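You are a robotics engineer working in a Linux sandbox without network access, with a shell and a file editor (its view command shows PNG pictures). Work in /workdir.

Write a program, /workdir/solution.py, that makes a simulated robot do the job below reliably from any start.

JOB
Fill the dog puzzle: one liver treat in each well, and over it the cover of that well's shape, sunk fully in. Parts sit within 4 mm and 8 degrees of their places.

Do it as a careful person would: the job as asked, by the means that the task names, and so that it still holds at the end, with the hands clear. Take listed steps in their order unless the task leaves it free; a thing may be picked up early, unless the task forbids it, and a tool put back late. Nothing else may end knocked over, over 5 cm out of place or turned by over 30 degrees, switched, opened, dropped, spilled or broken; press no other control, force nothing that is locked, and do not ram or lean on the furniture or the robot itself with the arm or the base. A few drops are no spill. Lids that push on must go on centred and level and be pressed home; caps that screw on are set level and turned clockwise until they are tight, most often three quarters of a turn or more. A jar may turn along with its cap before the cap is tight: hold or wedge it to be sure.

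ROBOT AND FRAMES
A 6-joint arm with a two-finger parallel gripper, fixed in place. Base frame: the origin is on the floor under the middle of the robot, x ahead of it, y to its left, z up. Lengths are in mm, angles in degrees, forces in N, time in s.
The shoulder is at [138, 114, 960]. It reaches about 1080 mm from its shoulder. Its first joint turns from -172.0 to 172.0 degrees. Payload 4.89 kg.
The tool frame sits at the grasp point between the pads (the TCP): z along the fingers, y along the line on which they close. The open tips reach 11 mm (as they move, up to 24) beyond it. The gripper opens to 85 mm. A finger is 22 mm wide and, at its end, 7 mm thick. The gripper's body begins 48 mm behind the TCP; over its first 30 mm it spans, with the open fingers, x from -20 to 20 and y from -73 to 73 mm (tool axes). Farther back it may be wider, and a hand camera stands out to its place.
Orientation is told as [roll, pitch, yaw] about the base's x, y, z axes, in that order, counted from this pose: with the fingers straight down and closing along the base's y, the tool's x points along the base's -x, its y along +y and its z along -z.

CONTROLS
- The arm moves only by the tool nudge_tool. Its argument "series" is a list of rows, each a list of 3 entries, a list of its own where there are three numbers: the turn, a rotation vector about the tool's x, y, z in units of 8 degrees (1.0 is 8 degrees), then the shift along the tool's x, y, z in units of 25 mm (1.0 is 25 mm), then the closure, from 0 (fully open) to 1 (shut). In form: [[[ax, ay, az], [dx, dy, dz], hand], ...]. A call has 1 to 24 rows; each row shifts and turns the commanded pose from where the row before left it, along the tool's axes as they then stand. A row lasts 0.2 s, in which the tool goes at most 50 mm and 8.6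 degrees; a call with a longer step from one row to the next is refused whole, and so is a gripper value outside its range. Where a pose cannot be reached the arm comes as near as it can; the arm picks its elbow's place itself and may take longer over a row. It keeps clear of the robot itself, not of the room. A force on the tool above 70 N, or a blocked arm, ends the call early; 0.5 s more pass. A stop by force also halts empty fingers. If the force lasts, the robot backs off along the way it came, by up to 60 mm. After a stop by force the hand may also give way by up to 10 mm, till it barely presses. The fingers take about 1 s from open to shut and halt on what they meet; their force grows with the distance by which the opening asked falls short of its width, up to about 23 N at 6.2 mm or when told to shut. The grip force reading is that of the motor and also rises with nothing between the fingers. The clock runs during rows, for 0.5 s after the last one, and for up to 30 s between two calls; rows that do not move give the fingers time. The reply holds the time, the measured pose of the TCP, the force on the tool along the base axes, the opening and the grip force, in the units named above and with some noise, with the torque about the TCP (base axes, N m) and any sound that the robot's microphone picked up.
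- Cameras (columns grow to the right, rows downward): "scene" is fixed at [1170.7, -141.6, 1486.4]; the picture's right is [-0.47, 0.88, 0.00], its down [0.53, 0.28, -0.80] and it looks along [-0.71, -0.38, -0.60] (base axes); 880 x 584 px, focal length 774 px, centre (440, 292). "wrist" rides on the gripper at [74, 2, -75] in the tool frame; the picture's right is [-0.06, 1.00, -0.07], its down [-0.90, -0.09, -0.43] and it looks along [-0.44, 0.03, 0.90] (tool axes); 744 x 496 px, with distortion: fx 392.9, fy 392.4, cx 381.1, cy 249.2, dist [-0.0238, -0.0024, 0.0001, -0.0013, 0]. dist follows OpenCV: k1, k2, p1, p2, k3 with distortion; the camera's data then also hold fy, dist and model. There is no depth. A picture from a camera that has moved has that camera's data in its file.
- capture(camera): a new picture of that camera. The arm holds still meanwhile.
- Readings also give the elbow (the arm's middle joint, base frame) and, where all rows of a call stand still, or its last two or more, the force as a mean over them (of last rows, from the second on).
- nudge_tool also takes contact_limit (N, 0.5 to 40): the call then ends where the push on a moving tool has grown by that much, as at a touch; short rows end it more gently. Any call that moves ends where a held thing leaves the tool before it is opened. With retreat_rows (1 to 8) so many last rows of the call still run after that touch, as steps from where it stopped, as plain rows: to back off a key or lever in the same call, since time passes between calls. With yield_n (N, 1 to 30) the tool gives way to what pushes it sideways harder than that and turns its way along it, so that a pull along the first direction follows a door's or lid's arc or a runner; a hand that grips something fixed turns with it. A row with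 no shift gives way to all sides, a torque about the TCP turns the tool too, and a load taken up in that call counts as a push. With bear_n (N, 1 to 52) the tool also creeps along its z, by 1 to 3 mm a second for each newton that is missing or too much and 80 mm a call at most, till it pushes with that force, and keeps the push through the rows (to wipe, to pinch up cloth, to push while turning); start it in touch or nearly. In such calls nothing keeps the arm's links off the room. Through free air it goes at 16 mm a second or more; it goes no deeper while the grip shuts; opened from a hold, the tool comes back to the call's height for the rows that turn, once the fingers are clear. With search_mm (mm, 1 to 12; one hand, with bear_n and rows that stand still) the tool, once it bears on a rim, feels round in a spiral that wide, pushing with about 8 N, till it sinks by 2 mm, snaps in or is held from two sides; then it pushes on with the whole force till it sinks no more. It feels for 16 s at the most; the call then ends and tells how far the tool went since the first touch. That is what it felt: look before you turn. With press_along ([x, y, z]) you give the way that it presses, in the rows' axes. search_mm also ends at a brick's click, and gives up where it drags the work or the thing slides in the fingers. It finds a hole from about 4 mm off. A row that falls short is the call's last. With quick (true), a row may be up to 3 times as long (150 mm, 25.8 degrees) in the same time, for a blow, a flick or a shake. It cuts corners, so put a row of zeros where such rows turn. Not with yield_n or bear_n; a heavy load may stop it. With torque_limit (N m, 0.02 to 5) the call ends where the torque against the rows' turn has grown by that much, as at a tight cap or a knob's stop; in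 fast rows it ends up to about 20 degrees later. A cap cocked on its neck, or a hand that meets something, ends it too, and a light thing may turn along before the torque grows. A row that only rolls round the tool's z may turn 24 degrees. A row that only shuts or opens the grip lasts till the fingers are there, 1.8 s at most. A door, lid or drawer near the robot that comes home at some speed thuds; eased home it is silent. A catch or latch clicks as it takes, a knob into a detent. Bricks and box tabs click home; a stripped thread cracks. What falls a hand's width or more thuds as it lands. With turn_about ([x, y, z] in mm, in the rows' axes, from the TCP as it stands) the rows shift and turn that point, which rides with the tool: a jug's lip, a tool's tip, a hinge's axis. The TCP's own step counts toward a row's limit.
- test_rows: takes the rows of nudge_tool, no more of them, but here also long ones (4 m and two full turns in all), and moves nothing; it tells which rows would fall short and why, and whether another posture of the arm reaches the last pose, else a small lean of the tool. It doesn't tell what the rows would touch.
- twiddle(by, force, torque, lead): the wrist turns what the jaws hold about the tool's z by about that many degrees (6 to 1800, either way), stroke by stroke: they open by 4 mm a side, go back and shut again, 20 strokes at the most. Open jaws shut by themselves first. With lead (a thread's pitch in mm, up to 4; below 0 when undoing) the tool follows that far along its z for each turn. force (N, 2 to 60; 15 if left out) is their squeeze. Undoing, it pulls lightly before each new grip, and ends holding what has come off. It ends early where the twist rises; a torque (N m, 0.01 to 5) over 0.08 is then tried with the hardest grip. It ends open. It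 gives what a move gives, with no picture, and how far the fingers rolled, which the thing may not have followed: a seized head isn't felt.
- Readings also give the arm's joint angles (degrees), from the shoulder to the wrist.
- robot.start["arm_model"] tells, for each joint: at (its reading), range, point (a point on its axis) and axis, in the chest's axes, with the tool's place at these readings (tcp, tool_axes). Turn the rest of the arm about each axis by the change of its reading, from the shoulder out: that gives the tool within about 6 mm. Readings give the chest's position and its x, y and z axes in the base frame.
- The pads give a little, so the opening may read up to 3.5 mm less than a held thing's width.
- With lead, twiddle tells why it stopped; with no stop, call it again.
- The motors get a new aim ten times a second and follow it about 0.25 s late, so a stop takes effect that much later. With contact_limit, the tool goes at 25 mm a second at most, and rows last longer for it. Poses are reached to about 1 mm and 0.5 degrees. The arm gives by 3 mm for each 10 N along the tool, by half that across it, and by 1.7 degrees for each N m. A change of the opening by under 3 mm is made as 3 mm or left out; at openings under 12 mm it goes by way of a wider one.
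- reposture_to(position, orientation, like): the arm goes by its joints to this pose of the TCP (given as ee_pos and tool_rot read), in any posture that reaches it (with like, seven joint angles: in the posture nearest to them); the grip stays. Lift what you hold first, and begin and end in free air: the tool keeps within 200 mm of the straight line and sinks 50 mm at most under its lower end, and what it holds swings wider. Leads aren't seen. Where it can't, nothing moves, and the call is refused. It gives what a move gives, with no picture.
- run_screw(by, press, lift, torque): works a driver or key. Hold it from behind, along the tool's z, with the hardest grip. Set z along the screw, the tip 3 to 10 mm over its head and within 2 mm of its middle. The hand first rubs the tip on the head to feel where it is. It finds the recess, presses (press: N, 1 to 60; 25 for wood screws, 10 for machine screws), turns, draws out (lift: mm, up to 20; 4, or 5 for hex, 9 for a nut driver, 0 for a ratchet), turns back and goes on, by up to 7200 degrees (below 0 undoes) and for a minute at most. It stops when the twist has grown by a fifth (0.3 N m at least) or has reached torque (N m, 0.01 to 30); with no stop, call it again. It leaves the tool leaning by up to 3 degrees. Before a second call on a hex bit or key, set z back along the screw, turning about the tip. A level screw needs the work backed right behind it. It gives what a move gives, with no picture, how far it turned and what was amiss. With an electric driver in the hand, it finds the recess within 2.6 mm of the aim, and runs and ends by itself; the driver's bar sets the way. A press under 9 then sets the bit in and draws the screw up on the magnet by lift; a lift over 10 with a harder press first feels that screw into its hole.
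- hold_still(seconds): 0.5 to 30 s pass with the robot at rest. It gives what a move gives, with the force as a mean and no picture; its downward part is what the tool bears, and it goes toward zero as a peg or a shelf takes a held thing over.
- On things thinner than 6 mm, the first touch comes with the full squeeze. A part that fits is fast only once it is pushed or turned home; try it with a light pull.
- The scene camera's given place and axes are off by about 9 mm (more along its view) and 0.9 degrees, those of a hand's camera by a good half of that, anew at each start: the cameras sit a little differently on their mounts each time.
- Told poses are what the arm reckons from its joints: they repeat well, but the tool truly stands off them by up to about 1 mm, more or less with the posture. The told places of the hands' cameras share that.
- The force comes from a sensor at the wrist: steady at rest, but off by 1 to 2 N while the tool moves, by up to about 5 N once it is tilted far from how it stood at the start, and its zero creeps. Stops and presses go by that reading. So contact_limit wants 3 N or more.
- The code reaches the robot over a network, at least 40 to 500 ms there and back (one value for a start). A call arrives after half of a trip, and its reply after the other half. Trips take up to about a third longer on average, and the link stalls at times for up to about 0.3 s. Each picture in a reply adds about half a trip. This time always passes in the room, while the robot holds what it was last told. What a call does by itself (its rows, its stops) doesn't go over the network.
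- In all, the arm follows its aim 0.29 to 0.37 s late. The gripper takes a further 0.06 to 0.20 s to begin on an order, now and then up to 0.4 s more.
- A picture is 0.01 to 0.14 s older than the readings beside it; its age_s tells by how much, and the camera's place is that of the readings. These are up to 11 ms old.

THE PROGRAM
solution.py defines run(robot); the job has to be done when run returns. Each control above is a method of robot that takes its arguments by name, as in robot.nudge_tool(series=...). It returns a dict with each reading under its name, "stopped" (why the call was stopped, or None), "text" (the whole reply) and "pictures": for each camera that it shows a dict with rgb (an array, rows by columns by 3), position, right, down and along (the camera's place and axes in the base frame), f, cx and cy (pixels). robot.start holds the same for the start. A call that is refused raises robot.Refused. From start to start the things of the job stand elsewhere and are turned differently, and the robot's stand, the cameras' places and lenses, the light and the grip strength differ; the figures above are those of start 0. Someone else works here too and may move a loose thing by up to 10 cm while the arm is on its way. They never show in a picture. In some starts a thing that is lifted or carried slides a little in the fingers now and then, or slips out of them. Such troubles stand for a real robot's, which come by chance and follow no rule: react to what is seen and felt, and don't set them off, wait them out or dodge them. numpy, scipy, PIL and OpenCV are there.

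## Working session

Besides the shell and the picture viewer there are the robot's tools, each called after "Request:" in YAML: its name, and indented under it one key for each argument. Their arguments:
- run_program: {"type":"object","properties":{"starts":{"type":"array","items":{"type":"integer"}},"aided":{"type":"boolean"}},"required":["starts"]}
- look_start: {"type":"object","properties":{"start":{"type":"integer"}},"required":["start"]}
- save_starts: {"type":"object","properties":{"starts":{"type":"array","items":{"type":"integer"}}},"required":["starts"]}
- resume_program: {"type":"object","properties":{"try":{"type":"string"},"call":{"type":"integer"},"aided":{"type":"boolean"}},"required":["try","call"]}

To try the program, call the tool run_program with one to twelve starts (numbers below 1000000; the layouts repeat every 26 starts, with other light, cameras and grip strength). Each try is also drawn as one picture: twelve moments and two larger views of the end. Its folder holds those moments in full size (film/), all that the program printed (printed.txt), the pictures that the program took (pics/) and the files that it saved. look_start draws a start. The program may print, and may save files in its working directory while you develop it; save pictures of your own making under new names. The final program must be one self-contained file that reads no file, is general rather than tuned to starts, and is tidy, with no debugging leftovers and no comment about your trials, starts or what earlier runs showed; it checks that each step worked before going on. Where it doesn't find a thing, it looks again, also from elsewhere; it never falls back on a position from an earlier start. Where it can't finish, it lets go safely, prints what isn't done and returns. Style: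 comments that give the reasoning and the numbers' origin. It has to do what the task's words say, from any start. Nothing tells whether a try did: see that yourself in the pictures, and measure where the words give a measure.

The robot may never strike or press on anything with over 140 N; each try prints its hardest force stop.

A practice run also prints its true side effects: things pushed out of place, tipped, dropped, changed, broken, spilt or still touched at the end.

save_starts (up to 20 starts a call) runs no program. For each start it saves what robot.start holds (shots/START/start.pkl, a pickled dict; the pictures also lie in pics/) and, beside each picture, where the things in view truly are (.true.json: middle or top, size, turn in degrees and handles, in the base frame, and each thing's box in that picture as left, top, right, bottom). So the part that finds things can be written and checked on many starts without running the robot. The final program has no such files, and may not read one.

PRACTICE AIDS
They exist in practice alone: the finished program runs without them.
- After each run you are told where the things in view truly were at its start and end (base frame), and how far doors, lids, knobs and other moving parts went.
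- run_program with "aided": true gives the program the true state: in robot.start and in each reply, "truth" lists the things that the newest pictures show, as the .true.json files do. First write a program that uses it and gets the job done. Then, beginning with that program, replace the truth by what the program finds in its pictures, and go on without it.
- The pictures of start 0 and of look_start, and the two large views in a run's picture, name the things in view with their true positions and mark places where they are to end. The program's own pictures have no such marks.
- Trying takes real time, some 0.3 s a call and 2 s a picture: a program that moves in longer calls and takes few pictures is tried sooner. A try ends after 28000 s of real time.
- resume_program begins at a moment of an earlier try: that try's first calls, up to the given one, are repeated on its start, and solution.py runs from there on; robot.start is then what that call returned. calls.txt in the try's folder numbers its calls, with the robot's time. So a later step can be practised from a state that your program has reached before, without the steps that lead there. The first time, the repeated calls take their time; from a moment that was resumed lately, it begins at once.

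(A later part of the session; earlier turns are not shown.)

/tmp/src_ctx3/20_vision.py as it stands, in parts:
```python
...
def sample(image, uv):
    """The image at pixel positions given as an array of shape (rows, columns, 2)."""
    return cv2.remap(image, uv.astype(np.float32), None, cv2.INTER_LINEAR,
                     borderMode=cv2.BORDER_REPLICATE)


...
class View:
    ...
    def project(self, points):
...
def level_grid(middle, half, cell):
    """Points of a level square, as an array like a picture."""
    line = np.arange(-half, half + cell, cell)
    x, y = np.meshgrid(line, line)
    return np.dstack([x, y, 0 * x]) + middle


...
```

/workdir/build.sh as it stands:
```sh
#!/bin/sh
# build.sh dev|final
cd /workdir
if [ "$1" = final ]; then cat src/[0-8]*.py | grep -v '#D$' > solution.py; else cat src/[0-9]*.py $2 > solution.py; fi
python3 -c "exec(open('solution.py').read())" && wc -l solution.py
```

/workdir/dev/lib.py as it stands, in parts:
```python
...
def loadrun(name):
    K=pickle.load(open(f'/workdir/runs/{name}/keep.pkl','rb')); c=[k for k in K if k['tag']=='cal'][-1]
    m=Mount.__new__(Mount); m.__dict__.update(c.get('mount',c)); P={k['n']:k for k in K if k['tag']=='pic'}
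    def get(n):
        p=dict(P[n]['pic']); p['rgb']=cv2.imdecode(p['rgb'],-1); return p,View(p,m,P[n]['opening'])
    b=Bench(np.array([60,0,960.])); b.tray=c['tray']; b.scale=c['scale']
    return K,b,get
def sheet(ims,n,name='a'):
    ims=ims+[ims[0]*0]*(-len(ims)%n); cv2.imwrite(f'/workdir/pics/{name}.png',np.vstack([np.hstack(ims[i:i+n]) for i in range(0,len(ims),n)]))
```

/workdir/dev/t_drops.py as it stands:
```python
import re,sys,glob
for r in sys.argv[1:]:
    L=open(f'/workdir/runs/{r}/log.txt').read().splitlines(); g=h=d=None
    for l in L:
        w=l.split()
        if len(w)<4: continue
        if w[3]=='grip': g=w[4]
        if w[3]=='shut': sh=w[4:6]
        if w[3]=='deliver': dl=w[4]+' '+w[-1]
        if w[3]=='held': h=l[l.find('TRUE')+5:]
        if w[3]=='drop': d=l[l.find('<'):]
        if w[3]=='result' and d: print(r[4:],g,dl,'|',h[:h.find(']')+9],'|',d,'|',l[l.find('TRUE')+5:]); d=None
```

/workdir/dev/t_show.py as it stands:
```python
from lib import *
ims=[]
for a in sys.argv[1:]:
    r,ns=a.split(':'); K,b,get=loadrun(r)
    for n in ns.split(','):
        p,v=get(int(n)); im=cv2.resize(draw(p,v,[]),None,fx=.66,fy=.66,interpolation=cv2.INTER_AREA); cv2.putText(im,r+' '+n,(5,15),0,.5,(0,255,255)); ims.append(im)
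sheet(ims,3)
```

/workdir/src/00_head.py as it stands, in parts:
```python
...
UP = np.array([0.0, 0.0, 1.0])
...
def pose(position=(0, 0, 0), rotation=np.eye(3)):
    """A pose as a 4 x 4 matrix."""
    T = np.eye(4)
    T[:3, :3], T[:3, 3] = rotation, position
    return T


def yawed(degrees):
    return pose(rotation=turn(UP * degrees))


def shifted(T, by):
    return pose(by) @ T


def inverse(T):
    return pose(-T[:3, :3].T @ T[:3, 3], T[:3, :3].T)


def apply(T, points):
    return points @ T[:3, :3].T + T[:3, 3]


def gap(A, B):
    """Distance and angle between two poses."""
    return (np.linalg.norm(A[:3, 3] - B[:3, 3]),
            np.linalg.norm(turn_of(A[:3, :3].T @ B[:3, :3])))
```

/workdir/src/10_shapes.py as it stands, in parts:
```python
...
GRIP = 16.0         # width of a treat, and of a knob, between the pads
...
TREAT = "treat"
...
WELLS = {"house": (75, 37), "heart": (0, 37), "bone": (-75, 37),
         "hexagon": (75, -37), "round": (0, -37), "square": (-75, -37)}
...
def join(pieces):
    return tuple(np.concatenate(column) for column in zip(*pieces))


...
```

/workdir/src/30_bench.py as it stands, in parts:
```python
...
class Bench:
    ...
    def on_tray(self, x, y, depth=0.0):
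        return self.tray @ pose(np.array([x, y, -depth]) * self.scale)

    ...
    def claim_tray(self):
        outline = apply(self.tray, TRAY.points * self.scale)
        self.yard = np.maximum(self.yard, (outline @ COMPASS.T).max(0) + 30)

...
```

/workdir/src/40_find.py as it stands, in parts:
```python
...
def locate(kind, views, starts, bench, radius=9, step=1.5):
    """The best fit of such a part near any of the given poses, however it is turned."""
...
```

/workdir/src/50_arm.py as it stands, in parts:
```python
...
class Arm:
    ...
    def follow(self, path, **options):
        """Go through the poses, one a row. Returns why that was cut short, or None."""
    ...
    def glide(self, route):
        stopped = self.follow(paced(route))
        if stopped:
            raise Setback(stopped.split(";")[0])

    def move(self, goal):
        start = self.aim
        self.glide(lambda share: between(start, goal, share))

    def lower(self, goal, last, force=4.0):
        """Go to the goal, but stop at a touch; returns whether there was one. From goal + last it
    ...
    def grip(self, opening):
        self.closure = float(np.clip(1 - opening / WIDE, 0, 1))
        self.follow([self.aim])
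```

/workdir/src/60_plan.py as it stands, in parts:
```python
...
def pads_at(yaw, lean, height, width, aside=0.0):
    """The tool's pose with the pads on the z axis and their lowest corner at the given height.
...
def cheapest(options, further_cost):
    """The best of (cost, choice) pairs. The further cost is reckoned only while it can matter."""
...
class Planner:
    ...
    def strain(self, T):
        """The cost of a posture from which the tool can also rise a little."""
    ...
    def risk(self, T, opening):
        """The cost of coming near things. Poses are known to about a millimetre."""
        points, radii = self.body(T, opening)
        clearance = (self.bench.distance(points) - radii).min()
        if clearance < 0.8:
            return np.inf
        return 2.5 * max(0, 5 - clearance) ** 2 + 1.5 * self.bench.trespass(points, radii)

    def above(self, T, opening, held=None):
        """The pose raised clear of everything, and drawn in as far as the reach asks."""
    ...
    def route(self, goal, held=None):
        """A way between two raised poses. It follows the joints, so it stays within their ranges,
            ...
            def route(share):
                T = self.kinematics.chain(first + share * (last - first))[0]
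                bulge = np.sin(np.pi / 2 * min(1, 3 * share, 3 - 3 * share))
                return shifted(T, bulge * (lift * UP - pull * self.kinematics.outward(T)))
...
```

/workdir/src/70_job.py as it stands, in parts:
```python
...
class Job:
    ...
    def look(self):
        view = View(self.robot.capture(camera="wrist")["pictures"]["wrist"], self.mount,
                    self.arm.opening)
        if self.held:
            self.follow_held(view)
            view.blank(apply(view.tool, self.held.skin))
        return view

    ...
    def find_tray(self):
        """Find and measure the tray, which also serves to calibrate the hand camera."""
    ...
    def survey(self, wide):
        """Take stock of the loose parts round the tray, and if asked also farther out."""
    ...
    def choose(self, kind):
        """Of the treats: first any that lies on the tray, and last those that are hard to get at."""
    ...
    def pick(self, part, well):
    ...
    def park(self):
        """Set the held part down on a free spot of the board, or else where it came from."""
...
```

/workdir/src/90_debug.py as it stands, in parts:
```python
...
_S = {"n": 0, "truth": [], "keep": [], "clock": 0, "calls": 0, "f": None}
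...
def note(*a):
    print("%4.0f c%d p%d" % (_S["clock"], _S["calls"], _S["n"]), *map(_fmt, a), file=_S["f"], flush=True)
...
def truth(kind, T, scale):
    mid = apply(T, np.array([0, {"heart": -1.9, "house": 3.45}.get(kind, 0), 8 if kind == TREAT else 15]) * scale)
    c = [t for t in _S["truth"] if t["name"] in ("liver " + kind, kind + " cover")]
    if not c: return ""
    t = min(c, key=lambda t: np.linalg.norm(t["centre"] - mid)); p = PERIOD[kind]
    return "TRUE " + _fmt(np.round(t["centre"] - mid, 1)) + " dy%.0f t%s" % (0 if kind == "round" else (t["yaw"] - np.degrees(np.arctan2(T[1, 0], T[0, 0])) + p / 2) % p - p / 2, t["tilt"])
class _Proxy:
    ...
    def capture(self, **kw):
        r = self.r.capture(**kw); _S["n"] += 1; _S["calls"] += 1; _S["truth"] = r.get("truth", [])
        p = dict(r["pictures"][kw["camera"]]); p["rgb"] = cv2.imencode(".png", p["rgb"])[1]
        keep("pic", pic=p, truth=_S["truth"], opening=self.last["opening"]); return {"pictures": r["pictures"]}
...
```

```bash
cd /workdir && python3 dev/t_drops.py 011_start3 011_start6 | sed 's/start//; s/0\]/]/g; s/\(\.[0-9]\)0 /\1 /g'; grep -h " open " runs/011_start3/log.txt | head -3;  grep -h " shut " runs/011_start*/log.txt | awk '{printf "%s/%s ",$5,$6}'; echo; grep -hE " (sink|pressed|check|SETBACK|STOP|odd|END) " runs/011_start6/log.txt runs/011_start3/log.txt | cut -c1-130; grep -B6 "doesn't show" runs/011_start6/log.txt | cut -c1-170
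```

```text
3 0.0 house t0.0> | [-0.0 -0.5 -1.2] dy0 t0  | <-0.3 -0.6 14.9 y179.9 t0.3> | [-0.0 -0.7 -1.6] dy0 t0
3 0.0 heart t0.0> | [-0.0 0.4 -1.1] dy-0 t0 | <-0.1 0.5 21.6 y179.8 t0.2> | [0.3 1.1 -1.6] dy-1 t0
3 9.6 bone t12.0> | [0.3 -0.9 -2.1] dy-0 t0 | <0.0 0.4 15.3 y90.2 t0.2> | [0.9 -1.6 -1.9] dy-2 t0
3 43.4 hexagon t5.9> | [0.2 0.2 -1.4] dy0 t0  | <-0.5 0.4 19.8 y-179.9 t0.2> | [-1.0 0.0 -1.5] dy7 t0
3 18.8 round t0.1> | [-0.6 -0.3 -1.1] dy0 t0  | <0.3 0.8 15.2 y179.7 t0.1> | [1.0 0.9 -1.7] dy-1 t0
3 38.3 square t5.9> | [0.2 -1.1 -3.5] dy0 t4  | <0.2 0.3 13.7 y180.0 t0.3> | [-0.8 -1.2 -1.8] dy6 t0
6 0.0 house t0.0> | [-0.3 0.2 0.3] dy0 t0  | <0.2 0.5 15.9 y-179.9 t0.2> | [-1.1 -0.6 0.9] dy-2 t0
6 3.0 heart t6.0> | [1.3 0.1 -1.2] dy0 t1  | <0.5 0.4 16.9 y-179.9 t0.1> | [0.4 -0.8 0.9] dy0 t0
6 0.0 bone t0.0> | [0.5 -0.0 -0.2] dy1 t1  | <-0.1 -0.1 13.7 y179.8 t0.2> | [0.4 -2.3 0.9] dy-13 t0
6 0.0 hexagon t0.0> | [0.1 0.1 0.5] dy0 t0  | <0.7 0.0 15.0 y-90.1 t0.1> | [0.0 0.8 1.0] dy0 t0
6 11.0 round t6.0> | [0.8 -1.0 -0.4] dy0 t2  | <-0.2 0.0 14.7 y-179.9 t0.1> | [0.6 0.2 5.7] dy1 t20
6 21.8 square t6.0> | [0.6 -0.6 0.4] dy0 t1  | <-0.3 0.2 15.6 y-89.8 t0.4> | [-0.4 0.8 1.0] dy4 t0
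  96 c39 p17 open 1.67 0.10
 132 c57 p23 open 1.67 0.00
 174 c75 p29 open 1.67 0.00
-0.93/9.90 -0.93/9.80 -0.93/9.80 -0.79/5.40 -0.93/9.70 -0.93/9.40 -0.43/44.60 -0.43/44.00 -0.43/43.80 -0.43/43.50 -0.43/44.10 -0.43/44.10 -0.53/5.10 -0.53/3.10 -0.53/3.50 -0.53/3.00 -0.93/5.10 -0.53/3.70 -0.53/30.70 -0.53/31.20 -0.53/31.30 -0.53/30.60 -0.53/30.40 -0.53/31.00 -0.53/31.00 -0.13/30.60 
 264 c152 p57 SETBACK the house is not where it seemed to be 25.50
 326 c178 p67 sink <-0.2 -0.1 0.6 y0.0 t0.3> [-0.10 0.50 1.30]
 329 c181 p68 check house 1 0.71 <-0.4 -0.1 1.2 y-0.2 t1.0> TRUE [-0.20 0.80 0.30] dy-1 t0
 357 c194 p72 sink <0.2 0.2 6.0 y-0.1 t0.1> [-0.90 0.80 0.10]
 367 c200 p74 sink <-1.0 0.6 0.2 y-0.0 t0.2> [0.00 1.00 0.80]
 370 c203 p75 check heart 1 0.60 <-1.0 0.3 1.3 y0.8 t0.4> TRUE [1.10 -0.70 0.40] dy0 t0
 391 c214 p79 SETBACK the bone doesn't show in the fingers 16.70
 421 c230 p83 sink <0.2 0.1 -0.0 y179.9 t0.3> [0.40 0.30 1.20]
 424 c233 p84 check bone 1 0.57 <-0.2 0.1 -0.4 y0.1 t0.4> TRUE [-0.20 -0.10 0.50] dy0 t0
 452 c245 p88 sink <-0.1 -0.2 0.5 y119.8 t0.2> [0.80 0.90 0.50]
 455 c248 p89 check hexagon 1 0.54 <-0.7 -0.4 0.5 y-0.3 t0.4> TRUE [0.30 -0.40 0.40] dy-1 t0
 486 c260 p93 sink <0.9 0.7 -0.7 y-165.0 t0.2> [0.40 -0.50 1.30]
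 489 c263 p94 check round 1 0.61 <1.1 0.8 -0.8 y10.0 t0.2> TRUE [-1.10 -0.70 0.20] dy0 t0
 513 c275 p98 sink <-0.2 0.2 10.2 y-179.7 t0.1> [0.20 1.20 0.00]
 524 c281 p100 sink <1.1 0.3 10.4 y180.0 t0.3> [0.20 0.80 0.10]
 526 c282 p100 pressed {} <0.9 0.2 9.9 y180.0 t0.4> [-0.10 1.50 6.60]
 537 c283 p100 STOP stopped in row 8: it sank and bears again, or is held from two sides; the commanded pose is now the measured o
 537 c283 p100 pressed {'search_mm': 3} <3.2 2.0 9.0 y178.3 t0.4> [-0.30 1.40 -0.20]
 537 c283 p100 SETBACK the cover caught on the rim 16.70
 570 c300 p104 sink <-0.6 -0.1 -0.2 y-179.9 t0.3> [0.70 -0.20 2.20]
 573 c303 p105 check square 1 0.67 <0.1 -0.9 1.5 y0.6 t0.7> TRUE [-0.10 -0.00 0.50] dy0 t0
 580 c307 p107 check bone 2 0.59 <0.9 0.2 0.5 y0.1 t0.2> TRUE [-1.00 -1.10 0.70] dy-1 t0
 580 c307 p107 check heart 2 0.52 <-0.9 0.3 0.9 y0.4 t0.7> TRUE [0.60 -0.70 0.60] dy0 t0
 580 c307 p107 check hexagon 2 0.56 <-0.3 -0.3 0.8 y-0.2 t0.7> TRUE [0.00 0.70 0.70] dy-1 t0
 580 c307 p107 check house 2 0.54 <0.0 -0.2 0.0 y-0.2 t0.9> TRUE [-0.10 0.20 0.60] dy-1 t0
 580 c307 p107 check round 2 0.58 <0.7 -0.3 -0.1 y9.3 t1.0> TRUE [-1.00 -0.70 0.70] dy0 t0
 580 c307 p107 check square 2 0.55 <0.6 0.4 7.2 y-0.1 t2.4> TRUE [0.00 -0.10 0.70] dy0 t0
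 589 c311 p109 check square 2 0.52 <-0.3 -0.4 0.5 y0.1 t0.1> TRUE [0.20 0.00 0.30] dy0 t0
 594 c312 p109 END 699.73 67.14
 330 c148 p53 sink <0.6 0.3 0.1 y-0.2 t0.2> [0.70 0.30 -0.10]
 334 c151 p54 check house 1 0.69 <0.6 0.2 0.2 y0.3 t0.9> TRUE [-0.50 -0.10 -1.00] dy-1 t0
 366 c163 p58 sink <-0.5 -0.4 6.4 y0.1 t0.2> [1.10 0.10 -0.10]
 378 c169 p60 sink <-0.4 0.0 0.4 y0.1 t0.3> [1.00 -0.10 0.70]
 382 c172 p61 check heart 1 0.65 <-0.2 -0.0 1.5 y1.0 t0.7> TRUE [-0.10 -0.40 -0.90] dy0 t0
 416 c184 p65 sink <0.6 -0.3 0.6 y0.2 t0.2> [1.00 0.80 0.80]
 420 c187 p66 check bone 1 0.74 <1.1 -0.1 -0.2 y0.1 t0.4> TRUE [-0.50 0.60 -0.90] dy0 t0
 450 c199 p70 sink <-0.2 0.7 0.3 y179.9 t0.4> [1.10 0.90 0.40]
 454 c202 p71 check hexagon 1 0.77 <-0.1 1.1 0.2 y-0.2 t0.7> TRUE [-0.10 -1.00 -1.20] dy-1 t0
 482 c214 p75 sink <-0.5 -0.0 0.2 y149.8 t0.2> [1.40 0.30 1.20]
 486 c217 p76 check round 1 0.68 <-0.1 0.3 0.1 y-3.7 t0.2> TRUE [0.00 -0.10 -0.70] dy0 t0
 512 c229 p80 sink <0.7 -0.2 7.7 y-179.8 t0.3> [1.20 0.40 0.00]
 524 c235 p82 sink <-0.3 0.2 0.4 y-179.8 t0.0> [0.80 -0.20 0.30]
 528 c238 p83 check square 1 0.77 <-0.2 0.7 0.4 y0.2 t0.3> TRUE [0.20 -0.40 -0.70] dy0 t0
 539 c242 p85 check bone 2 0.59 <1.0 -0.4 -0.1 y0.1 t0.3> TRUE [-0.50 0.10 -0.80] dy0 t0
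 539 c242 p85 check heart 2 0.55 <-0.0 0.6 0.2 y0.3 t0.5> TRUE [-0.20 -0.20 -1.00] dy0 t0
 539 c242 p85 check hexagon 2 0.60 <0.2 0.6 0.4 y-0.7 t0.8> TRUE [-0.00 -0.60 -1.00] dy-1 t0
 539 c242 p85 check house 2 0.62 <0.3 0.2 0.0 y0.1 t0.8> TRUE [-0.30 0.40 -1.10] dy-1 t0
 539 c242 p85 check round 2 0.68 <-0.3 0.1 -0.3 y-2.7 t0.1> TRUE [0.30 -0.10 -0.80] dy0 t0
 539 c242 p85 check square 2 0.63 <-0.1 0.3 0.3 y0.1 t0.1> TRUE [0.60 -0.70 -0.70] dy0 t0
 545 c243 p85 END 647.61 53.64
 383 c209 p77 shut -0.53 31.30 [-0.80 0.70 0.50]
 385 c210 p77 deliver bone 0.06 <625.5 -662.6 832.8 y-152.3 t0.0>
 388 c212 p78 held 0.52 [-0.46 0.55 0.54] [0.02 0.35 -0.01] TRUE [0.40 -0.20 0.10] dy0 t1 0.36 16.70
 388 c212 p78 track 0.82 <-0.2 0.8 -0.1 y0.0 t0.0>
 388 c212 p78 pit bone 1.54 TRUE [0.10 -1.70 0.80] dy-13 t0
 391 c214 p79 held 0.34 [1.88 0.27 0.72] [0.03 -9.55 -1.49] TRUE [3.30 1.30 -4.80] dy-0 t0 9.25 16.70
 391 c214 p79 SETBACK the bone doesn't show in the fingers 16.70
```

```bash
cd /workdir && grep -hE " (grip|deliver) " runs/011_start6/log.txt | tail -6 | cut -c1-150; grep -B8 "sink True <0.0 0.0 10.1" runs/010_start1/log.txt | grep -E "grip|deliver|held" | cut -c1-170; grep -E "pit round" runs/011_start6/log.txt;  grep -E "p(97|98|99|100) held" runs/011_start6/log.txt; cd dev; python3 t_show.py 011_start6:78,79,98,100,49,50
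```

```text
 477 c255 p91 deliver round 5.41 <525.0 -608.9 835.0 y82.7 t18.0>
 496 c267 p96 grip 33.60 17.23 <814.4 -652.9 805.6 y168.9 t26.3> [-50.95 74.99 28.16 127.75 80.43 -36.00] 1.39
 504 c270 p96 deliver square 12.92 <596.2 -581.4 834.2 y137.8 t42.0>
 513 c275 p98 deliver square 12.51 <596.9 -584.1 833.9 y136.9 t41.7>
 554 c292 p102 grip -0.00 17.23 <701.6 -523.6 806.0 y131.2 t0.1> [-48.51 56.47 55.50 111.88 90.12 0.27] 0.00
 561 c295 p102 deliver square 0.08 <601.9 -586.9 832.5 y127.8 t0.0>
 430 c246 p83 deliver square 0.56 <733.3 -542.1 836.1 y48.9 t0.0>
 433 c248 p84 held 0.80 [-0.72 0.23 -0.16] [-0.03 0.03 0.10] TRUE [0.70 0.20 0.20] dy1 t10 10.07 15.60
 435 c250 p85 held 0.78 [0.04 0.02 -0.01] [-0.09 -0.01 0.07] TRUE [0.20 0.10 0.20] dy1 t0 0.06 15.60
  74 c36 p18 pit round 0.39 TRUE [18.10 78.30 -4.80] dy13 t0
 209 c120 p46 pit round 0.25 TRUE [-76.70 -24.00 0.80] dy0 t0
 221 c128 p49 pit round 1.47 TRUE [0.60 0.20 5.70] dy1 t20
 480 c257 p92 pit round 1.31 TRUE [-1.00 0.10 0.70] dy-1 t0
 507 c272 p97 held 0.53 [1.30 0.70 -0.74] [0.18 0.23 -0.86] TRUE [1.10 -1.30 -3.30] dy-16 t42 42.13 16.70
 510 c274 p98 held 0.49 [0.29 -0.00 -0.71] [0.39 -0.55 0.16] TRUE [2.30 -3.70 -1.30] dy-0 t1 1.11 16.70
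 518 c278 p99 held 0.54 [0.03 -0.02 0.09] [0.14 0.51 -0.22] TRUE [0.90 -1.50 -3.60] dy-15 t42 42.42 16.70
 520 c280 p100 held 0.49 [0.06 0.06 -0.16] [0.16 -0.27 0.25] TRUE [2.30 -3.50 -1.60] dy-0 t0 0.23 16.70
```

View /workdir/pics/a.png

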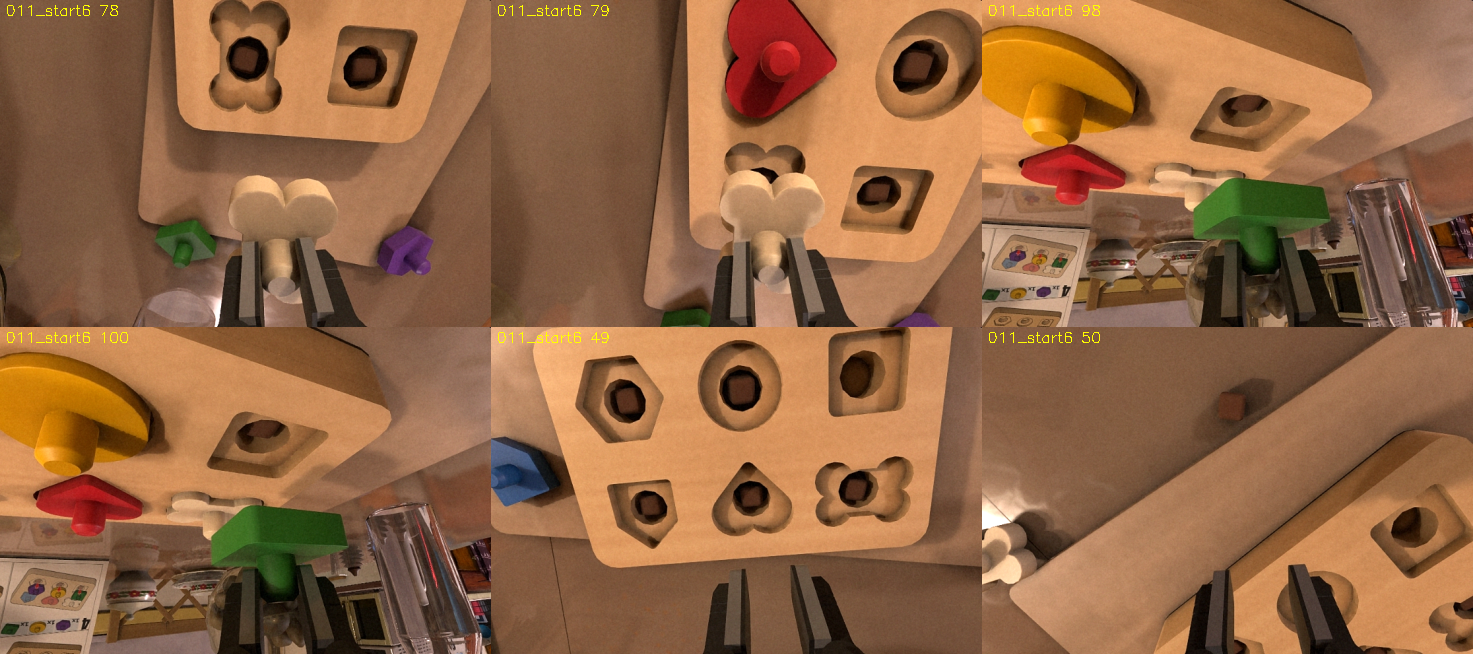

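```bash
cd /workdir && cat > dev/x_drop.py <<'E'

def _run(robot):
    job = Job(robot); job.find_tray(); job.survey(False)
    bench, arm = job.bench, job.arm; s = bench.scale; w = GRIP * s
    part = job.choose(TREAT); job.pick(part, "round"); job.park(); part = bench.loose.pop()
    def see(P):
        v = job.look(); return locate(TREAT, [v], [P], bench, 6).pose
    P = part.pose.copy(); P[2, 3] = bench.board_top; P = pose(P[:3, 3]) @ yawed(np.degrees(np.arctan2(P[1, 0], P[0, 0])))
    for rep in range(7):
        for overlap, h, g in ((8, 14, 1.5), (8, 14, 0.75), (4, 10, 1.5), (4, 10, 0.75), (4, 10, 6), (12, 18, 0.75), (4, 5, 1.5)):
            try:
                P = see(P)
                goal = min((P @ pads_at(y, 0, w - overlap, w) for y in range(0, 360, 90)), key=lambda T: gap(T, arm.aim)[1])
                arm.grip(w + 8); arm.move(shifted(goal, 14 * UP)); arm.move(goal); arm.grip(w - 2.3); o = arm.opening - w
                arm.move(shifted(goal, h * UP)); arm.grip(w + g); o2 = arm.opening - w
                arm.move(shifted(goal, 62 * UP)); Q = see(P); D = inverse(P) @ Q
                note("X", overlap, h, g, (np.degrees(np.arctan2(D[1, 0], D[0, 0])) + 45) % 90 - 45, goal[:3, :2].T @ (Q - P)[:3, 3], o, o2); P = Q
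            except Setback as e:
                note("SETBACK", str(e)); arm.grip(w + 8); arm.move(shifted(goal, 62 * UP))
    _S["keep"] = []
E
./build.sh dev dev/x_drop.py
```

```text
1779 solution.py
```

Request:
run_program:
  starts: [5]
  aided: true

```text
start 5: the program ran to its end; ended at 499 s after 480 calls; force stops 0; side effects: the hand isn't clear of puzzle treat3; picture: runs/012_start5/film.png
truly, at the start (base frame, mm): dog puzzle middle [328.0, -823.0, 786.0], turned 167.0 degrees; liver treat middle [462.0, -691.0, 766.0], turned 101.0 degrees; liver treat middle [346.0, -671.0, 766.0], turned 7.0 degrees; liver treat middle [387.0, -722.0, 778.0], turned -111.0 degrees; liver treat middle [234.0, -686.0, 778.0], turned 134.0 degrees; liver treat middle [205.0, -741.0, 778.0], turned -138.0 degrees; liver treat middle [256.0, -635.0, 766.0], turned -59.0 degrees; bone cover middle [137.0, -661.0, 785.0], turned -21.0 degrees; heart cover middle [88.0, -750.0, 785.0], turned -102.0 degrees; house cover middle [75.0, -898.0, 780.0], turned -53.0 degrees; square cover middle [527.0, -940.0, 785.0], turned -28.0 degrees; round cover middle [566.0, -787.0, 785.0], turned 71.0 degrees; hexagon cover middle [594.0, -697.0, 772.0], turned 91.0 degrees; orange half middle [-59.0, -712.0, 784.0], turned -147.0 degrees; fruit plate middle [-56.0, -750.0, 768.0], turned -147.0 degrees; orange half middle [-23.0, -767.0, 784.0], turned -146.0 degrees
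truly, at the end (base frame, mm): dog puzzle middle [328.0, -823.0, 786.0], turned 167.0 degrees; liver treat middle [462.0, -691.0, 766.0], turned 101.0 degrees; liver treat middle [346.0, -671.0, 766.0], turned 7.0 degrees; liver treat middle [387.0, -722.0, 778.0], turned -111.0 degrees; liver treat middle [153.0, -792.0, 778.0], turned 178.0 degrees; liver treat middle [205.0, -741.0, 778.0], turned -138.0 degrees; liver treat middle [256.0, -635.0, 766.0], turned -59.0 degrees; bone cover middle [137.0, -661.0, 785.0], turned -21.0 degrees; heart cover middle [88.0, -750.0, 785.0], turned -102.0 degrees; house cover middle [75.0, -898.0, 780.0], turned -53.0 degrees; square cover middle [527.0, -940.0, 785.0], turned -28.0 degrees; round cover middle [566.0, -787.0, 785.0], turned 71.0 degrees; hexagon cover middle [594.0, -697.0, 772.0], turned 91.0 degrees; treat board middle [334.0, -805.0, 764.0], turned 169.0 degrees; orange half middle [-23.0, -767.0, 784.0], turned -146.0 degrees; fruit plate middle [-56.0, -750.0, 768.0], turned -147.0 degrees
truly, parts that move: wire bail turns from 0 (shut) to 115 (open) degrees: 0 at the start, 0 to 0 on the way, 0 at the end
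```

```bash
cd /workdir && cat > dev/t_x.py <<'E'
import sys,collections
D=collections.defaultdict(list)
for l in open(f'/workdir/runs/{sys.argv[1]}/log.txt'):
    w=l.replace('[','').replace(']','').split()
    if len(w)>3 and w[3]=='X': D[tuple(w[4:7])].append('%.0f(%.0f,%.0f)'%tuple(map(float,w[7:10]))); last=w[10:]; D[tuple(w[4:7])][0:0]=[] if len(D[tuple(w[4:7])])>1 else ['/'.join(last)]
    elif len(w)>3 and w[3] in('SETBACK','CRASH'): print(l[:150])
for k,v in D.items(): print(*k,':',*v)
E
python3 dev/t_x.py 012_start5
```

```text
8 14 1.50 : -0.58/2.12 -2(2,5) -2(-0,-0) 1(-0,-0) -1(-0,-0) -1(-0,-0) 1(0,-0) -1(-0,0)
8 14 0.75 : -0.58/-0.58 43(5,-3) 1(0,0) 1(0,0) -0(-0,0) 1(-0,0) 1(0,-0) -0(0,-0)
4 10 1.50 : -0.18/2.12 4(-9,-0) -1(0,-0) -0(0,-0) 0(0,0) 1(-0,0) -1(0,0) -0(-0,0)
4 10 0.75 : -2.78/1.02 1(0,0) -0(0,0) 1(-0,0) -0(0,-0) 1(-0,-0) -1(-0,-0) 1(0,-0)
4 10 6 : -2.78/6.32 -1(0,-0) 1(-0,-0) -1(-0,-0) 1(-0,0) -1(-0,-0) -1(-0,-0) -1(-0,-0)
12 18 0.75 : -2.78/1.02 -1(0,0) -1(0,-0) 1(-0,0) -0(0,-0) 1(0,-0) -1(0,0) 1(0,-0)
4 5 1.50 : -1.68/1.02 -1(0,-0) 0(0,0) -1(0,0) 1(0,0) -0(-0,-0) 2(-1,-0) -1(-0,0)
```

```bash
cd /workdir && grep " X " runs/012_start5/log.txt | awk '{printf "%s/%s ",$(NF-1),$NF}' | cut -c1-420; echo; cd dev; cat > t_pit2.py <<'E'
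from lib import *
ims=[]
for r in sys.argv[1:]:
    K,b,get=loadrun(r)
    for k in K:
        if k['tag']=='after' and k['kind']==TREAT:
            b.tray=k['tray']; p,v=get(k['n']); F=b.on_tray(*WELLS[k['well']],10)
            g=apply(F,level_grid(np.zeros(3),19,0.16)[:238,:238][::-1]*b.scale); im=sample(p['rgb'],v.project(g))[...,::-1]
            im=(255*np.clip(im/im.max(),0,1)**0.5).astype(np.uint8); cv2.putText(im,r[-1]+k['well'],(3,12),0,.45,(0,0,0)); ims.append(im)
sheet(ims,6)
E
python3 t_pit2.py 011_start3 011_start6 010_start5
```

```text
-0.58/2.12 -0.58/-0.58 -0.18/2.12 -2.78/1.02 -2.78/6.32 -2.78/1.02 -1.68/1.02 -1.68/1.02 -2.78/1.02 -2.78/1.02 -1.68/1.02 -1.68/6.32 -2.78/1.02 -2.78/1.02 -1.68/1.02 -1.68/1.02 -1.68/1.02 -1.68/1.02 -1.68/6.32 -1.68/1.02 -1.68/1.02 -1.68/1.02 -1.68/1.02 -1.68/1.02 -1.68/1.02 -1.68/6.32 -1.68/1.02 -1.68/1.02 -2.78/1.02 -2.78/1.02 -2.78/1.02 -1.68/1.02 -1.68/6.32 -1.68/1.02 -1.68/1.02 -1.68/1.02 -1.68/1.02 -1.68/1.02 -
```

View /workdir/pics/a.png

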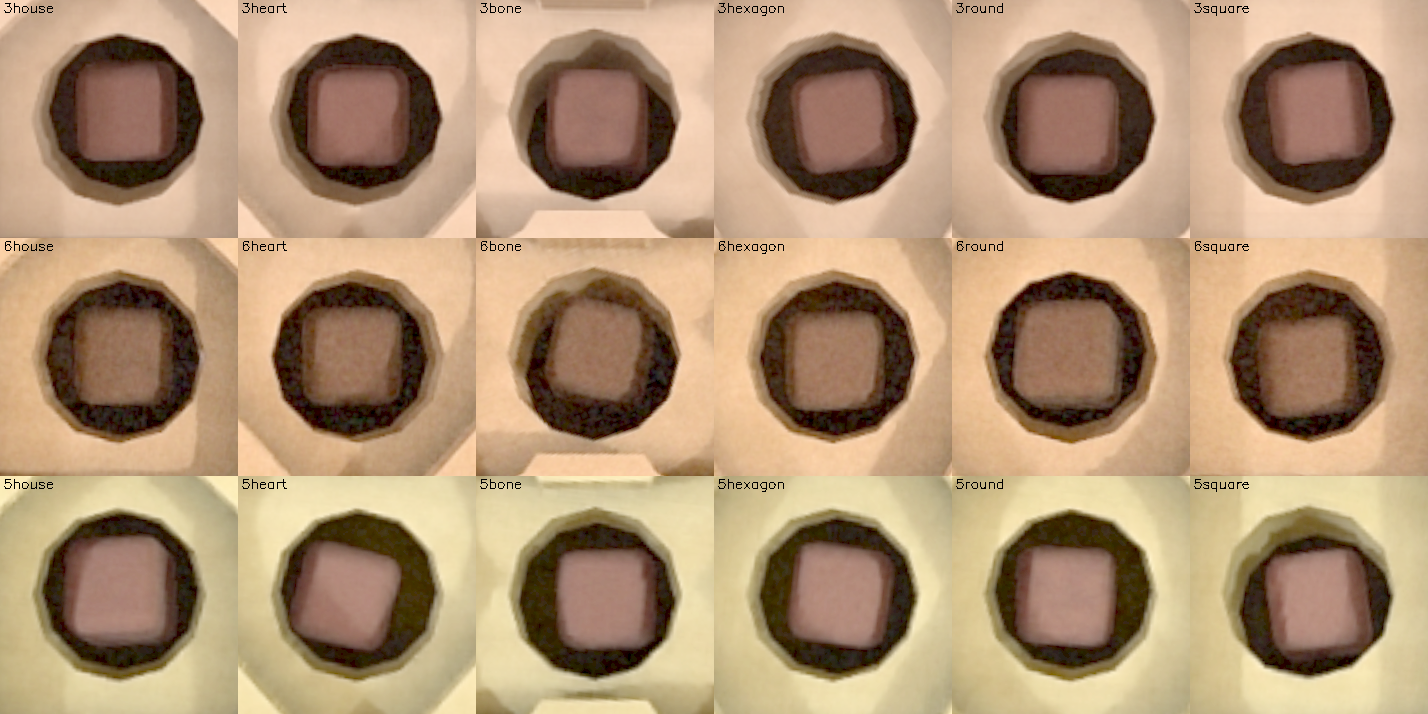

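```bash
cd /workdir && cat > dev/x_drop.py <<'E'

def _run(robot):
    job = Job(robot); job.find_tray(); job.survey(False)
    bench, arm = job.bench, job.arm; s = bench.scale; w = GRIP * s
    part = job.choose(TREAT); job.pick(part, "round"); job.park(); part = bench.loose.pop()
    def see(P):
        job.look(); t = min((t for t in _S["truth"] if t["name"] == "liver treat"), key=lambda t: np.linalg.norm(t["centre"] - P[:3, 3]))
        return pose([*t["centre"][:2], P[2, 3]]) @ yawed(t["yaw"])
    P = part.pose.copy(); P[2, 3] = bench.board_top; P = see(P)
    for rep in range(8):
        for overlap, h, g in ((8, 14, 1.5), (4, 10, 1.5), (4, 10, 6), (12, 18, 1.5), (4, 4, 1.5)):
            try:
                goal = min((P @ pads_at(y, 0, w - overlap, w) for y in range(0, 360, 90)), key=lambda T: gap(T, arm.aim)[1])
                arm.grip(w + 8); arm.move(shifted(goal, 20 * UP)); arm.move(goal); arm.grip(w - 2.3); o = arm.opening - w
                arm.move(shifted(goal, h * UP)); arm.grip(w + g); o2 = arm.opening - w
                arm.move(shifted(goal, 80 * UP)); Q = see(P); D = inverse(P) @ Q
                note("X", overlap, h, g, (np.degrees(np.arctan2(D[1, 0], D[0, 0])) + 45) % 90 - 45, goal[:3, :2].T @ (Q - P)[:3, 3], o, o2); P = Q
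            except Setback as e:
                note("SETBACK", str(e)); arm.grip(w + 8); arm.move(shifted(goal, 80 * UP)); P = see(P)
    _S["keep"] = []
E
./build.sh dev dev/x_drop.py
```

```text
1779 solution.py
```

Request:
run_program:
  starts: [5]
  aided: true

```text
start 5: the program ran to its end; ended at 490 s after 360 calls; force stops 0; side effects: none; picture: runs/013_start5/film.png
truly, at the start (base frame, mm): dog puzzle middle [328.0, -823.0, 786.0], turned 167.0 degrees; liver treat middle [462.0, -691.0, 766.0], turned 101.0 degrees; liver treat middle [346.0, -671.0, 766.0], turned 7.0 degrees; liver treat middle [387.0, -722.0, 778.0], turned -111.0 degrees; liver treat middle [234.0, -686.0, 778.0], turned 134.0 degrees; liver treat middle [205.0, -741.0, 778.0], turned -138.0 degrees; liver treat middle [256.0, -635.0, 766.0], turned -59.0 degrees; bone cover middle [137.0, -661.0, 785.0], turned -21.0 degrees; heart cover middle [88.0, -750.0, 785.0], turned -102.0 degrees; house cover middle [75.0, -898.0, 780.0], turned -53.0 degrees; square cover middle [527.0, -940.0, 785.0], turned -28.0 degrees; round cover middle [566.0, -787.0, 785.0], turned 71.0 degrees; hexagon cover middle [594.0, -697.0, 772.0], turned 91.0 degrees; orange half middle [-59.0, -712.0, 784.0], turned -147.0 degrees; fruit plate middle [-56.0, -750.0, 768.0], turned -147.0 degrees; orange half middle [-23.0, -767.0, 784.0], turned -146.0 degrees
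truly, at the end (base frame, mm): dog puzzle middle [328.0, -823.0, 786.0], turned 167.0 degrees; liver treat middle [462.0, -691.0, 766.0], turned 101.0 degrees; liver treat middle [346.0, -671.0, 766.0], turned 7.0 degrees; liver treat middle [178.0, -749.0, 778.0], turned -104.0 degrees; liver treat middle [234.0, -686.0, 778.0], turned 134.0 degrees; liver treat middle [133.0, -759.0, 778.0], turned -130.0 degrees; liver treat middle [256.0, -635.0, 766.0], turned -59.0 degrees; bone cover middle [137.0, -661.0, 785.0], turned -21.0 degrees; heart cover middle [88.0, -750.0, 785.0], turned -102.0 degrees; house cover middle [75.0, -898.0, 780.0], turned -53.0 degrees; square cover middle [527.0, -940.0, 785.0], turned -28.0 degrees; round cover middle [566.0, -787.0, 785.0], turned 71.0 degrees; hexagon cover middle [594.0, -697.0, 772.0], turned 91.0 degrees; treat board middle [334.0, -805.0, 764.0], turned 169.0 degrees; orange half middle [-23.0, -767.0, 784.0], turned -146.0 degrees; orange half middle [-59.0, -712.0, 784.0], turned -147.0 degrees
truly, parts that move: wire bail turns from 0 (shut) to 115 (open) degrees: 0 at the start, 0 to 0 on the way, 0 at the end
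```

```bash
cd /workdir && python3 dev/t_x.py 013_start5; grep " X " runs/013_start5/log.txt | awk '{printf "%s/%s ",$(NF-1),$NF}' | cut -c1-300
```

```text
8 14 1.50 : -0.60/2.10 0(1,0) 1(-4,-5) -2(-1,17) 8(-1,2) 1(-0,-1) -2(0,1) 2(3,3) 0(-3,-5)
4 10 1.50 : -0.60/2.10 0(-1,0) -5(2,-2) -4(-2,-7) 0(-0,-1) 0(-4,6) 0(1,-1) 0(0,0) 0(-1,0)
4 10 6 : -0.60/6.30 1(-3,-4) 8(-1,-2) 4(-3,4) 1(0,0) 1(-0,-1) 0(0,0) -4(-3,3) 0(1,1)
12 18 1.50 : -0.60/2.10 -3(-3,-4) 0(1,-0) 2(1,3) 1(2,0) 1(-4,-16) -1(0,0) 1(-18,2) 0(-3,4)
4 4 1.50 : -0.60/2.10 0(-1,-1) 2(-0,-1) 1(-0,-1) 2(-1,0) 0(-1,-1) 0(0,0) 0(0,1) 0(-0,-1)
-0.60/2.10 -0.60/2.10 -0.60/6.30 -0.60/2.10 -0.60/2.10 -0.60/2.10 -0.60/2.10 -0.60/6.30 -0.60/2.10 -0.60/2.10 -0.60/2.10 -0.60/2.10 -0.60/6.30 -0.60/2.10 -0.60/2.10 -0.60/2.10 -2.50/1.30 -0.60/6.30 -0.60/2.10 -0.60/2.10 -0.60/2.10 -0.60/2.10 -0.60/6.30 -0.60/2.10 -0.60/2.10 -0.60/2.10 -0.60/2.10 -0.
```

```bash
cd /workdir
grep -E " pit (square|bone)" runs/011_start6/log.txt | cut -c1-90; cd dev; python3 - <<'E'
from lib import *
K,b,get=loadrun('011_start6'); k=[k for k in K if k['tag']=='after' and k['well']=='bone'][0]
open('x_twist.py','w').write('''
def _run(robot):
    arm = Arm(robot); bench = Bench(arm.kinematics.base); plan = Planner(arm, bench)
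    bench.tray = np.array(%r); bench.scale = %r; bench.claim_tray(); arm.closure = 1 - arm.opening / 85
    home = arm.pose; arm.grip(0)
    def see(seat):
        arm.glide(plan.route(home)); robot.capture(camera="wrist"); note("SEE", truth(TREAT, seat.pose, bench.scale))
    for well, by, depth in (("bone", 13, 1.5), ("bone", 13, 1.5), ("bone", -20, 1.5), ("heart", 15, 1.5), ("heart", -15, 2.5)):
        seat = bench.seat(TREAT, well); see(seat)
        opts = [(0, seat.pose @ pads_at(y, 40, GRIP * bench.scale, 0)) for y in range(0, 360, 90)]
        c, T = cheapest(opts, lambda T: plan.strain(T) + plan.risk(shifted(T, 8 * UP), 0))
        arm.glide(plan.route(plan.above(T, 0)))
        t = arm.lower(shifted(T, 1.5 * UP), 10 * UP); note("low", t, (arm.pose - T)[:3, 3], arm.reading["ft_force"])
        arm.follow([arm.aim] * 8, bear_n=2 * depth, press_along=(-arm.aim[2, :3]).tolist()); note("bear", (arm.pose - T)[:3, 3], arm.reading["ft_force"])
        A = arm.aim; P = pose(seat.pose[:3, 3])
        arm.follow([P @ yawed(by * min(1, k / 8)) @ inverse(P) @ A for k in range(1, 11)], bear_n=2 * depth, press_along=(-arm.aim[2, :3]).tolist())
        note("twist", well, by, (arm.pose - T)[:3, 3], arm.reading["ft_force"])
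        arm.move(shifted(arm.aim, 40 * UP))
    see(seat); _S["keep"] = []
'''%(k['tray'].tolist(),float(b.scale)))
E
cd ..; ./build.sh dev dev/x_twist.py
```

```text
  69 c32 p16 pit bone 0.26 TRUE [-82.60 129.70 -5.10] dy13 t0
  76 c38 p19 pit square 0.33 TRUE [-59.10 53.80 -4.80] dy13 t0
 150 c84 p34 pit bone 0.11 TRUE [-77.00 -25.20 0.80] dy0 t0
 162 c92 p37 pit bone 1.15 TRUE [0.40 -2.30 0.90] dy-13 t0
 247 c141 p53 pit square 0.24 TRUE [-76.60 -24.20 5.70] dy1 t20
 258 c149 p56 pit square 1.47 TRUE [-0.40 0.80 1.00] dy4 t0
 388 c212 p78 pit bone 1.54 TRUE [0.10 -1.70 0.80] dy-13 t0
 415 c227 p82 pit bone 1.41 TRUE [0.70 -2.10 1.10] dy-13 t0
 507 c272 p97 pit square 1.54 TRUE [-0.60 1.10 0.70] dy4 t0
 518 c278 p99 pit square 1.44 TRUE [-0.60 1.10 0.80] dy4 t0
 564 c297 p103 pit square 1.38 TRUE [0.10 1.10 1.10] dy4 t0
1778 solution.py
```

Request:
resume_program:
  try: "011_start6"
  call: 92
  aided: true

```text
start 6: the program ran to its end; ended at 277 s after 46 calls; force stops 0; side effects: none; picture: runs/014_start6/film.png
truly, at the start (base frame, mm): dog puzzle middle [537.0, -650.0, 785.0], turned -162.0 degrees; liver treat middle [651.0, -484.0, 775.0], turned 61.0 degrees; liver treat middle [347.0, -662.0, 775.0], turned 177.0 degrees; liver treat middle [527.0, -469.0, 763.0], turned -122.0 degrees; liver treat middle [543.0, -533.0, 775.0], turned -149.0 degrees; liver treat middle [392.0, -493.0, 763.0], turned -179.0 degrees; liver treat middle [542.0, -492.0, 775.0], turned 126.0 degrees; bone cover middle [300.0, -490.0, 776.0], turned 175.0 degrees; heart cover middle [787.0, -574.0, 783.0], turned 146.0 degrees; house cover middle [323.0, -715.0, 783.0], turned 34.0 degrees; square cover middle [815.0, -657.0, 779.0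], turned 133.0 degrees; round cover middle [280.0, -655.0, 777.0], turned 161.0 degrees; hexagon cover middle [738.0, -444.0, 779.0], turned 81.0 degrees; orange half middle [160.0, -684.0, 780.0], turned -57.0 degrees; treat board middle [546.0, -617.0, 761.0], turned -172.0 degrees; fruit plate middle [143.0, -717.0, 765.0], turned -58.0 degrees
truly, at the end (base frame, mm): dog puzzle middle [537.0, -650.0, 785.0], turned -162.0 degrees; liver treat middle [471.0, -712.0, 781.0], turned 16.0 degrees; liver treat middle [549.0, -688.0, 781.0], turned -162.0 degrees; liver treat middle [527.0, -469.0, 763.0], turned -122.0 degrees; liver treat middle [543.0, -533.0, 775.0], turned -149.0 degrees; liver treat middle [392.0, -493.0, 763.0], turned -179.0 degrees; liver treat middle [626.0, -665.0, 781.0], turned 96.0 degrees; bone cover middle [300.0, -490.0, 776.0], turned 175.0 degrees; heart cover middle [787.0, -574.0, 783.0], turned 146.0 degrees; house cover middle [353.0, -709.0, 783.0], turned 32.0 degrees; square cover middle [815.0, -657.0, 779.0], turned 133.0 degrees; round cover middle [280.0, -655.0, 777.0], turned 161.0 degrees; hexagon cover middle [738.0, -444.0, 779.0], turned 81.0 degrees; treat board middle [546.0, -617.0, 761.0], turned -172.0 degrees; beach stone middle [860.0, -895.0, 909.0], turned 42.0 degrees; glass water bottle middle [935.0, -635.0, 906.0], turned -41.0 degrees
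truly, parts that move: wire bail turns from 0 (shut) to 115 (open) degrees: 0 at the start, 0 to 0 on the way, 0 at the end
```

```bash
cd /workdir && cat $(ls -dt runs/*/ | head -1)log.txt | cut -c1-130
```

```text
 165 c3 p1 SEE TRUE [0.40 -2.30 0.90] dy-13 t0
 174 c6 p1 low False [0.43 -0.26 1.95] [-1.00 0.00 0.10]
 177 c7 p1 bear [0.03 0.24 0.25] [-1.30 0.20 3.30]
 179 c8 p1 twist bone 13 [-0.87 -0.06 0.15] [-2.20 -0.70 4.10]
 187 c12 p2 SEE TRUE [0.40 -2.30 0.90] dy-13 t0
 197 c15 p2 low False [-0.07 -0.46 1.05] [-0.80 0.00 0.00]
 199 c16 p2 bear [-0.17 -0.46 0.35] [-1.00 0.30 3.20]
 201 c17 p2 twist bone 13 [-0.97 -0.76 -0.05] [-1.40 -0.50 2.30]
 212 c21 p3 SEE TRUE [0.40 -2.30 0.90] dy-12 t0
 221 c24 p3 low False [0.03 -0.06 1.15] [-1.10 -0.30 0.10]
 224 c25 p3 bear [0.03 0.24 0.15] [-1.50 0.00 4.30]
 226 c26 p3 twist bone -20 [2.43 0.74 -0.15] [-0.80 -1.00 4.40]
 233 c29 p4 SEE TRUE [0.30 -0.70 1.00] dy0 t0
 243 c32 p4 low False [0.55 -0.21 1.28] [-0.70 -0.10 -0.20]
 245 c33 p4 bear [0.55 -0.01 -0.02] [-0.60 0.60 3.10]
 246 c34 p4 twist heart 15 [0.55 -0.01 0.08] [-2.90 -0.20 3.20]
 255 c38 p5 SEE TRUE [0.30 -0.70 1.00] dy0 t0
 265 c41 p5 low False [-0.35 -0.31 1.18] [-0.60 0.40 -0.10]
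 267 c42 p5 bear [-0.35 -0.31 0.08] [-1.60 0.90 4.90]
 270 c43 p5 twist heart -15 [1.45 0.39 0.08] [-0.90 1.70 4.90]
 277 c46 p6 SEE TRUE [0.30 -0.70 1.00] dy0 t0
 277 c46 p6 END 145.21 1.30
```

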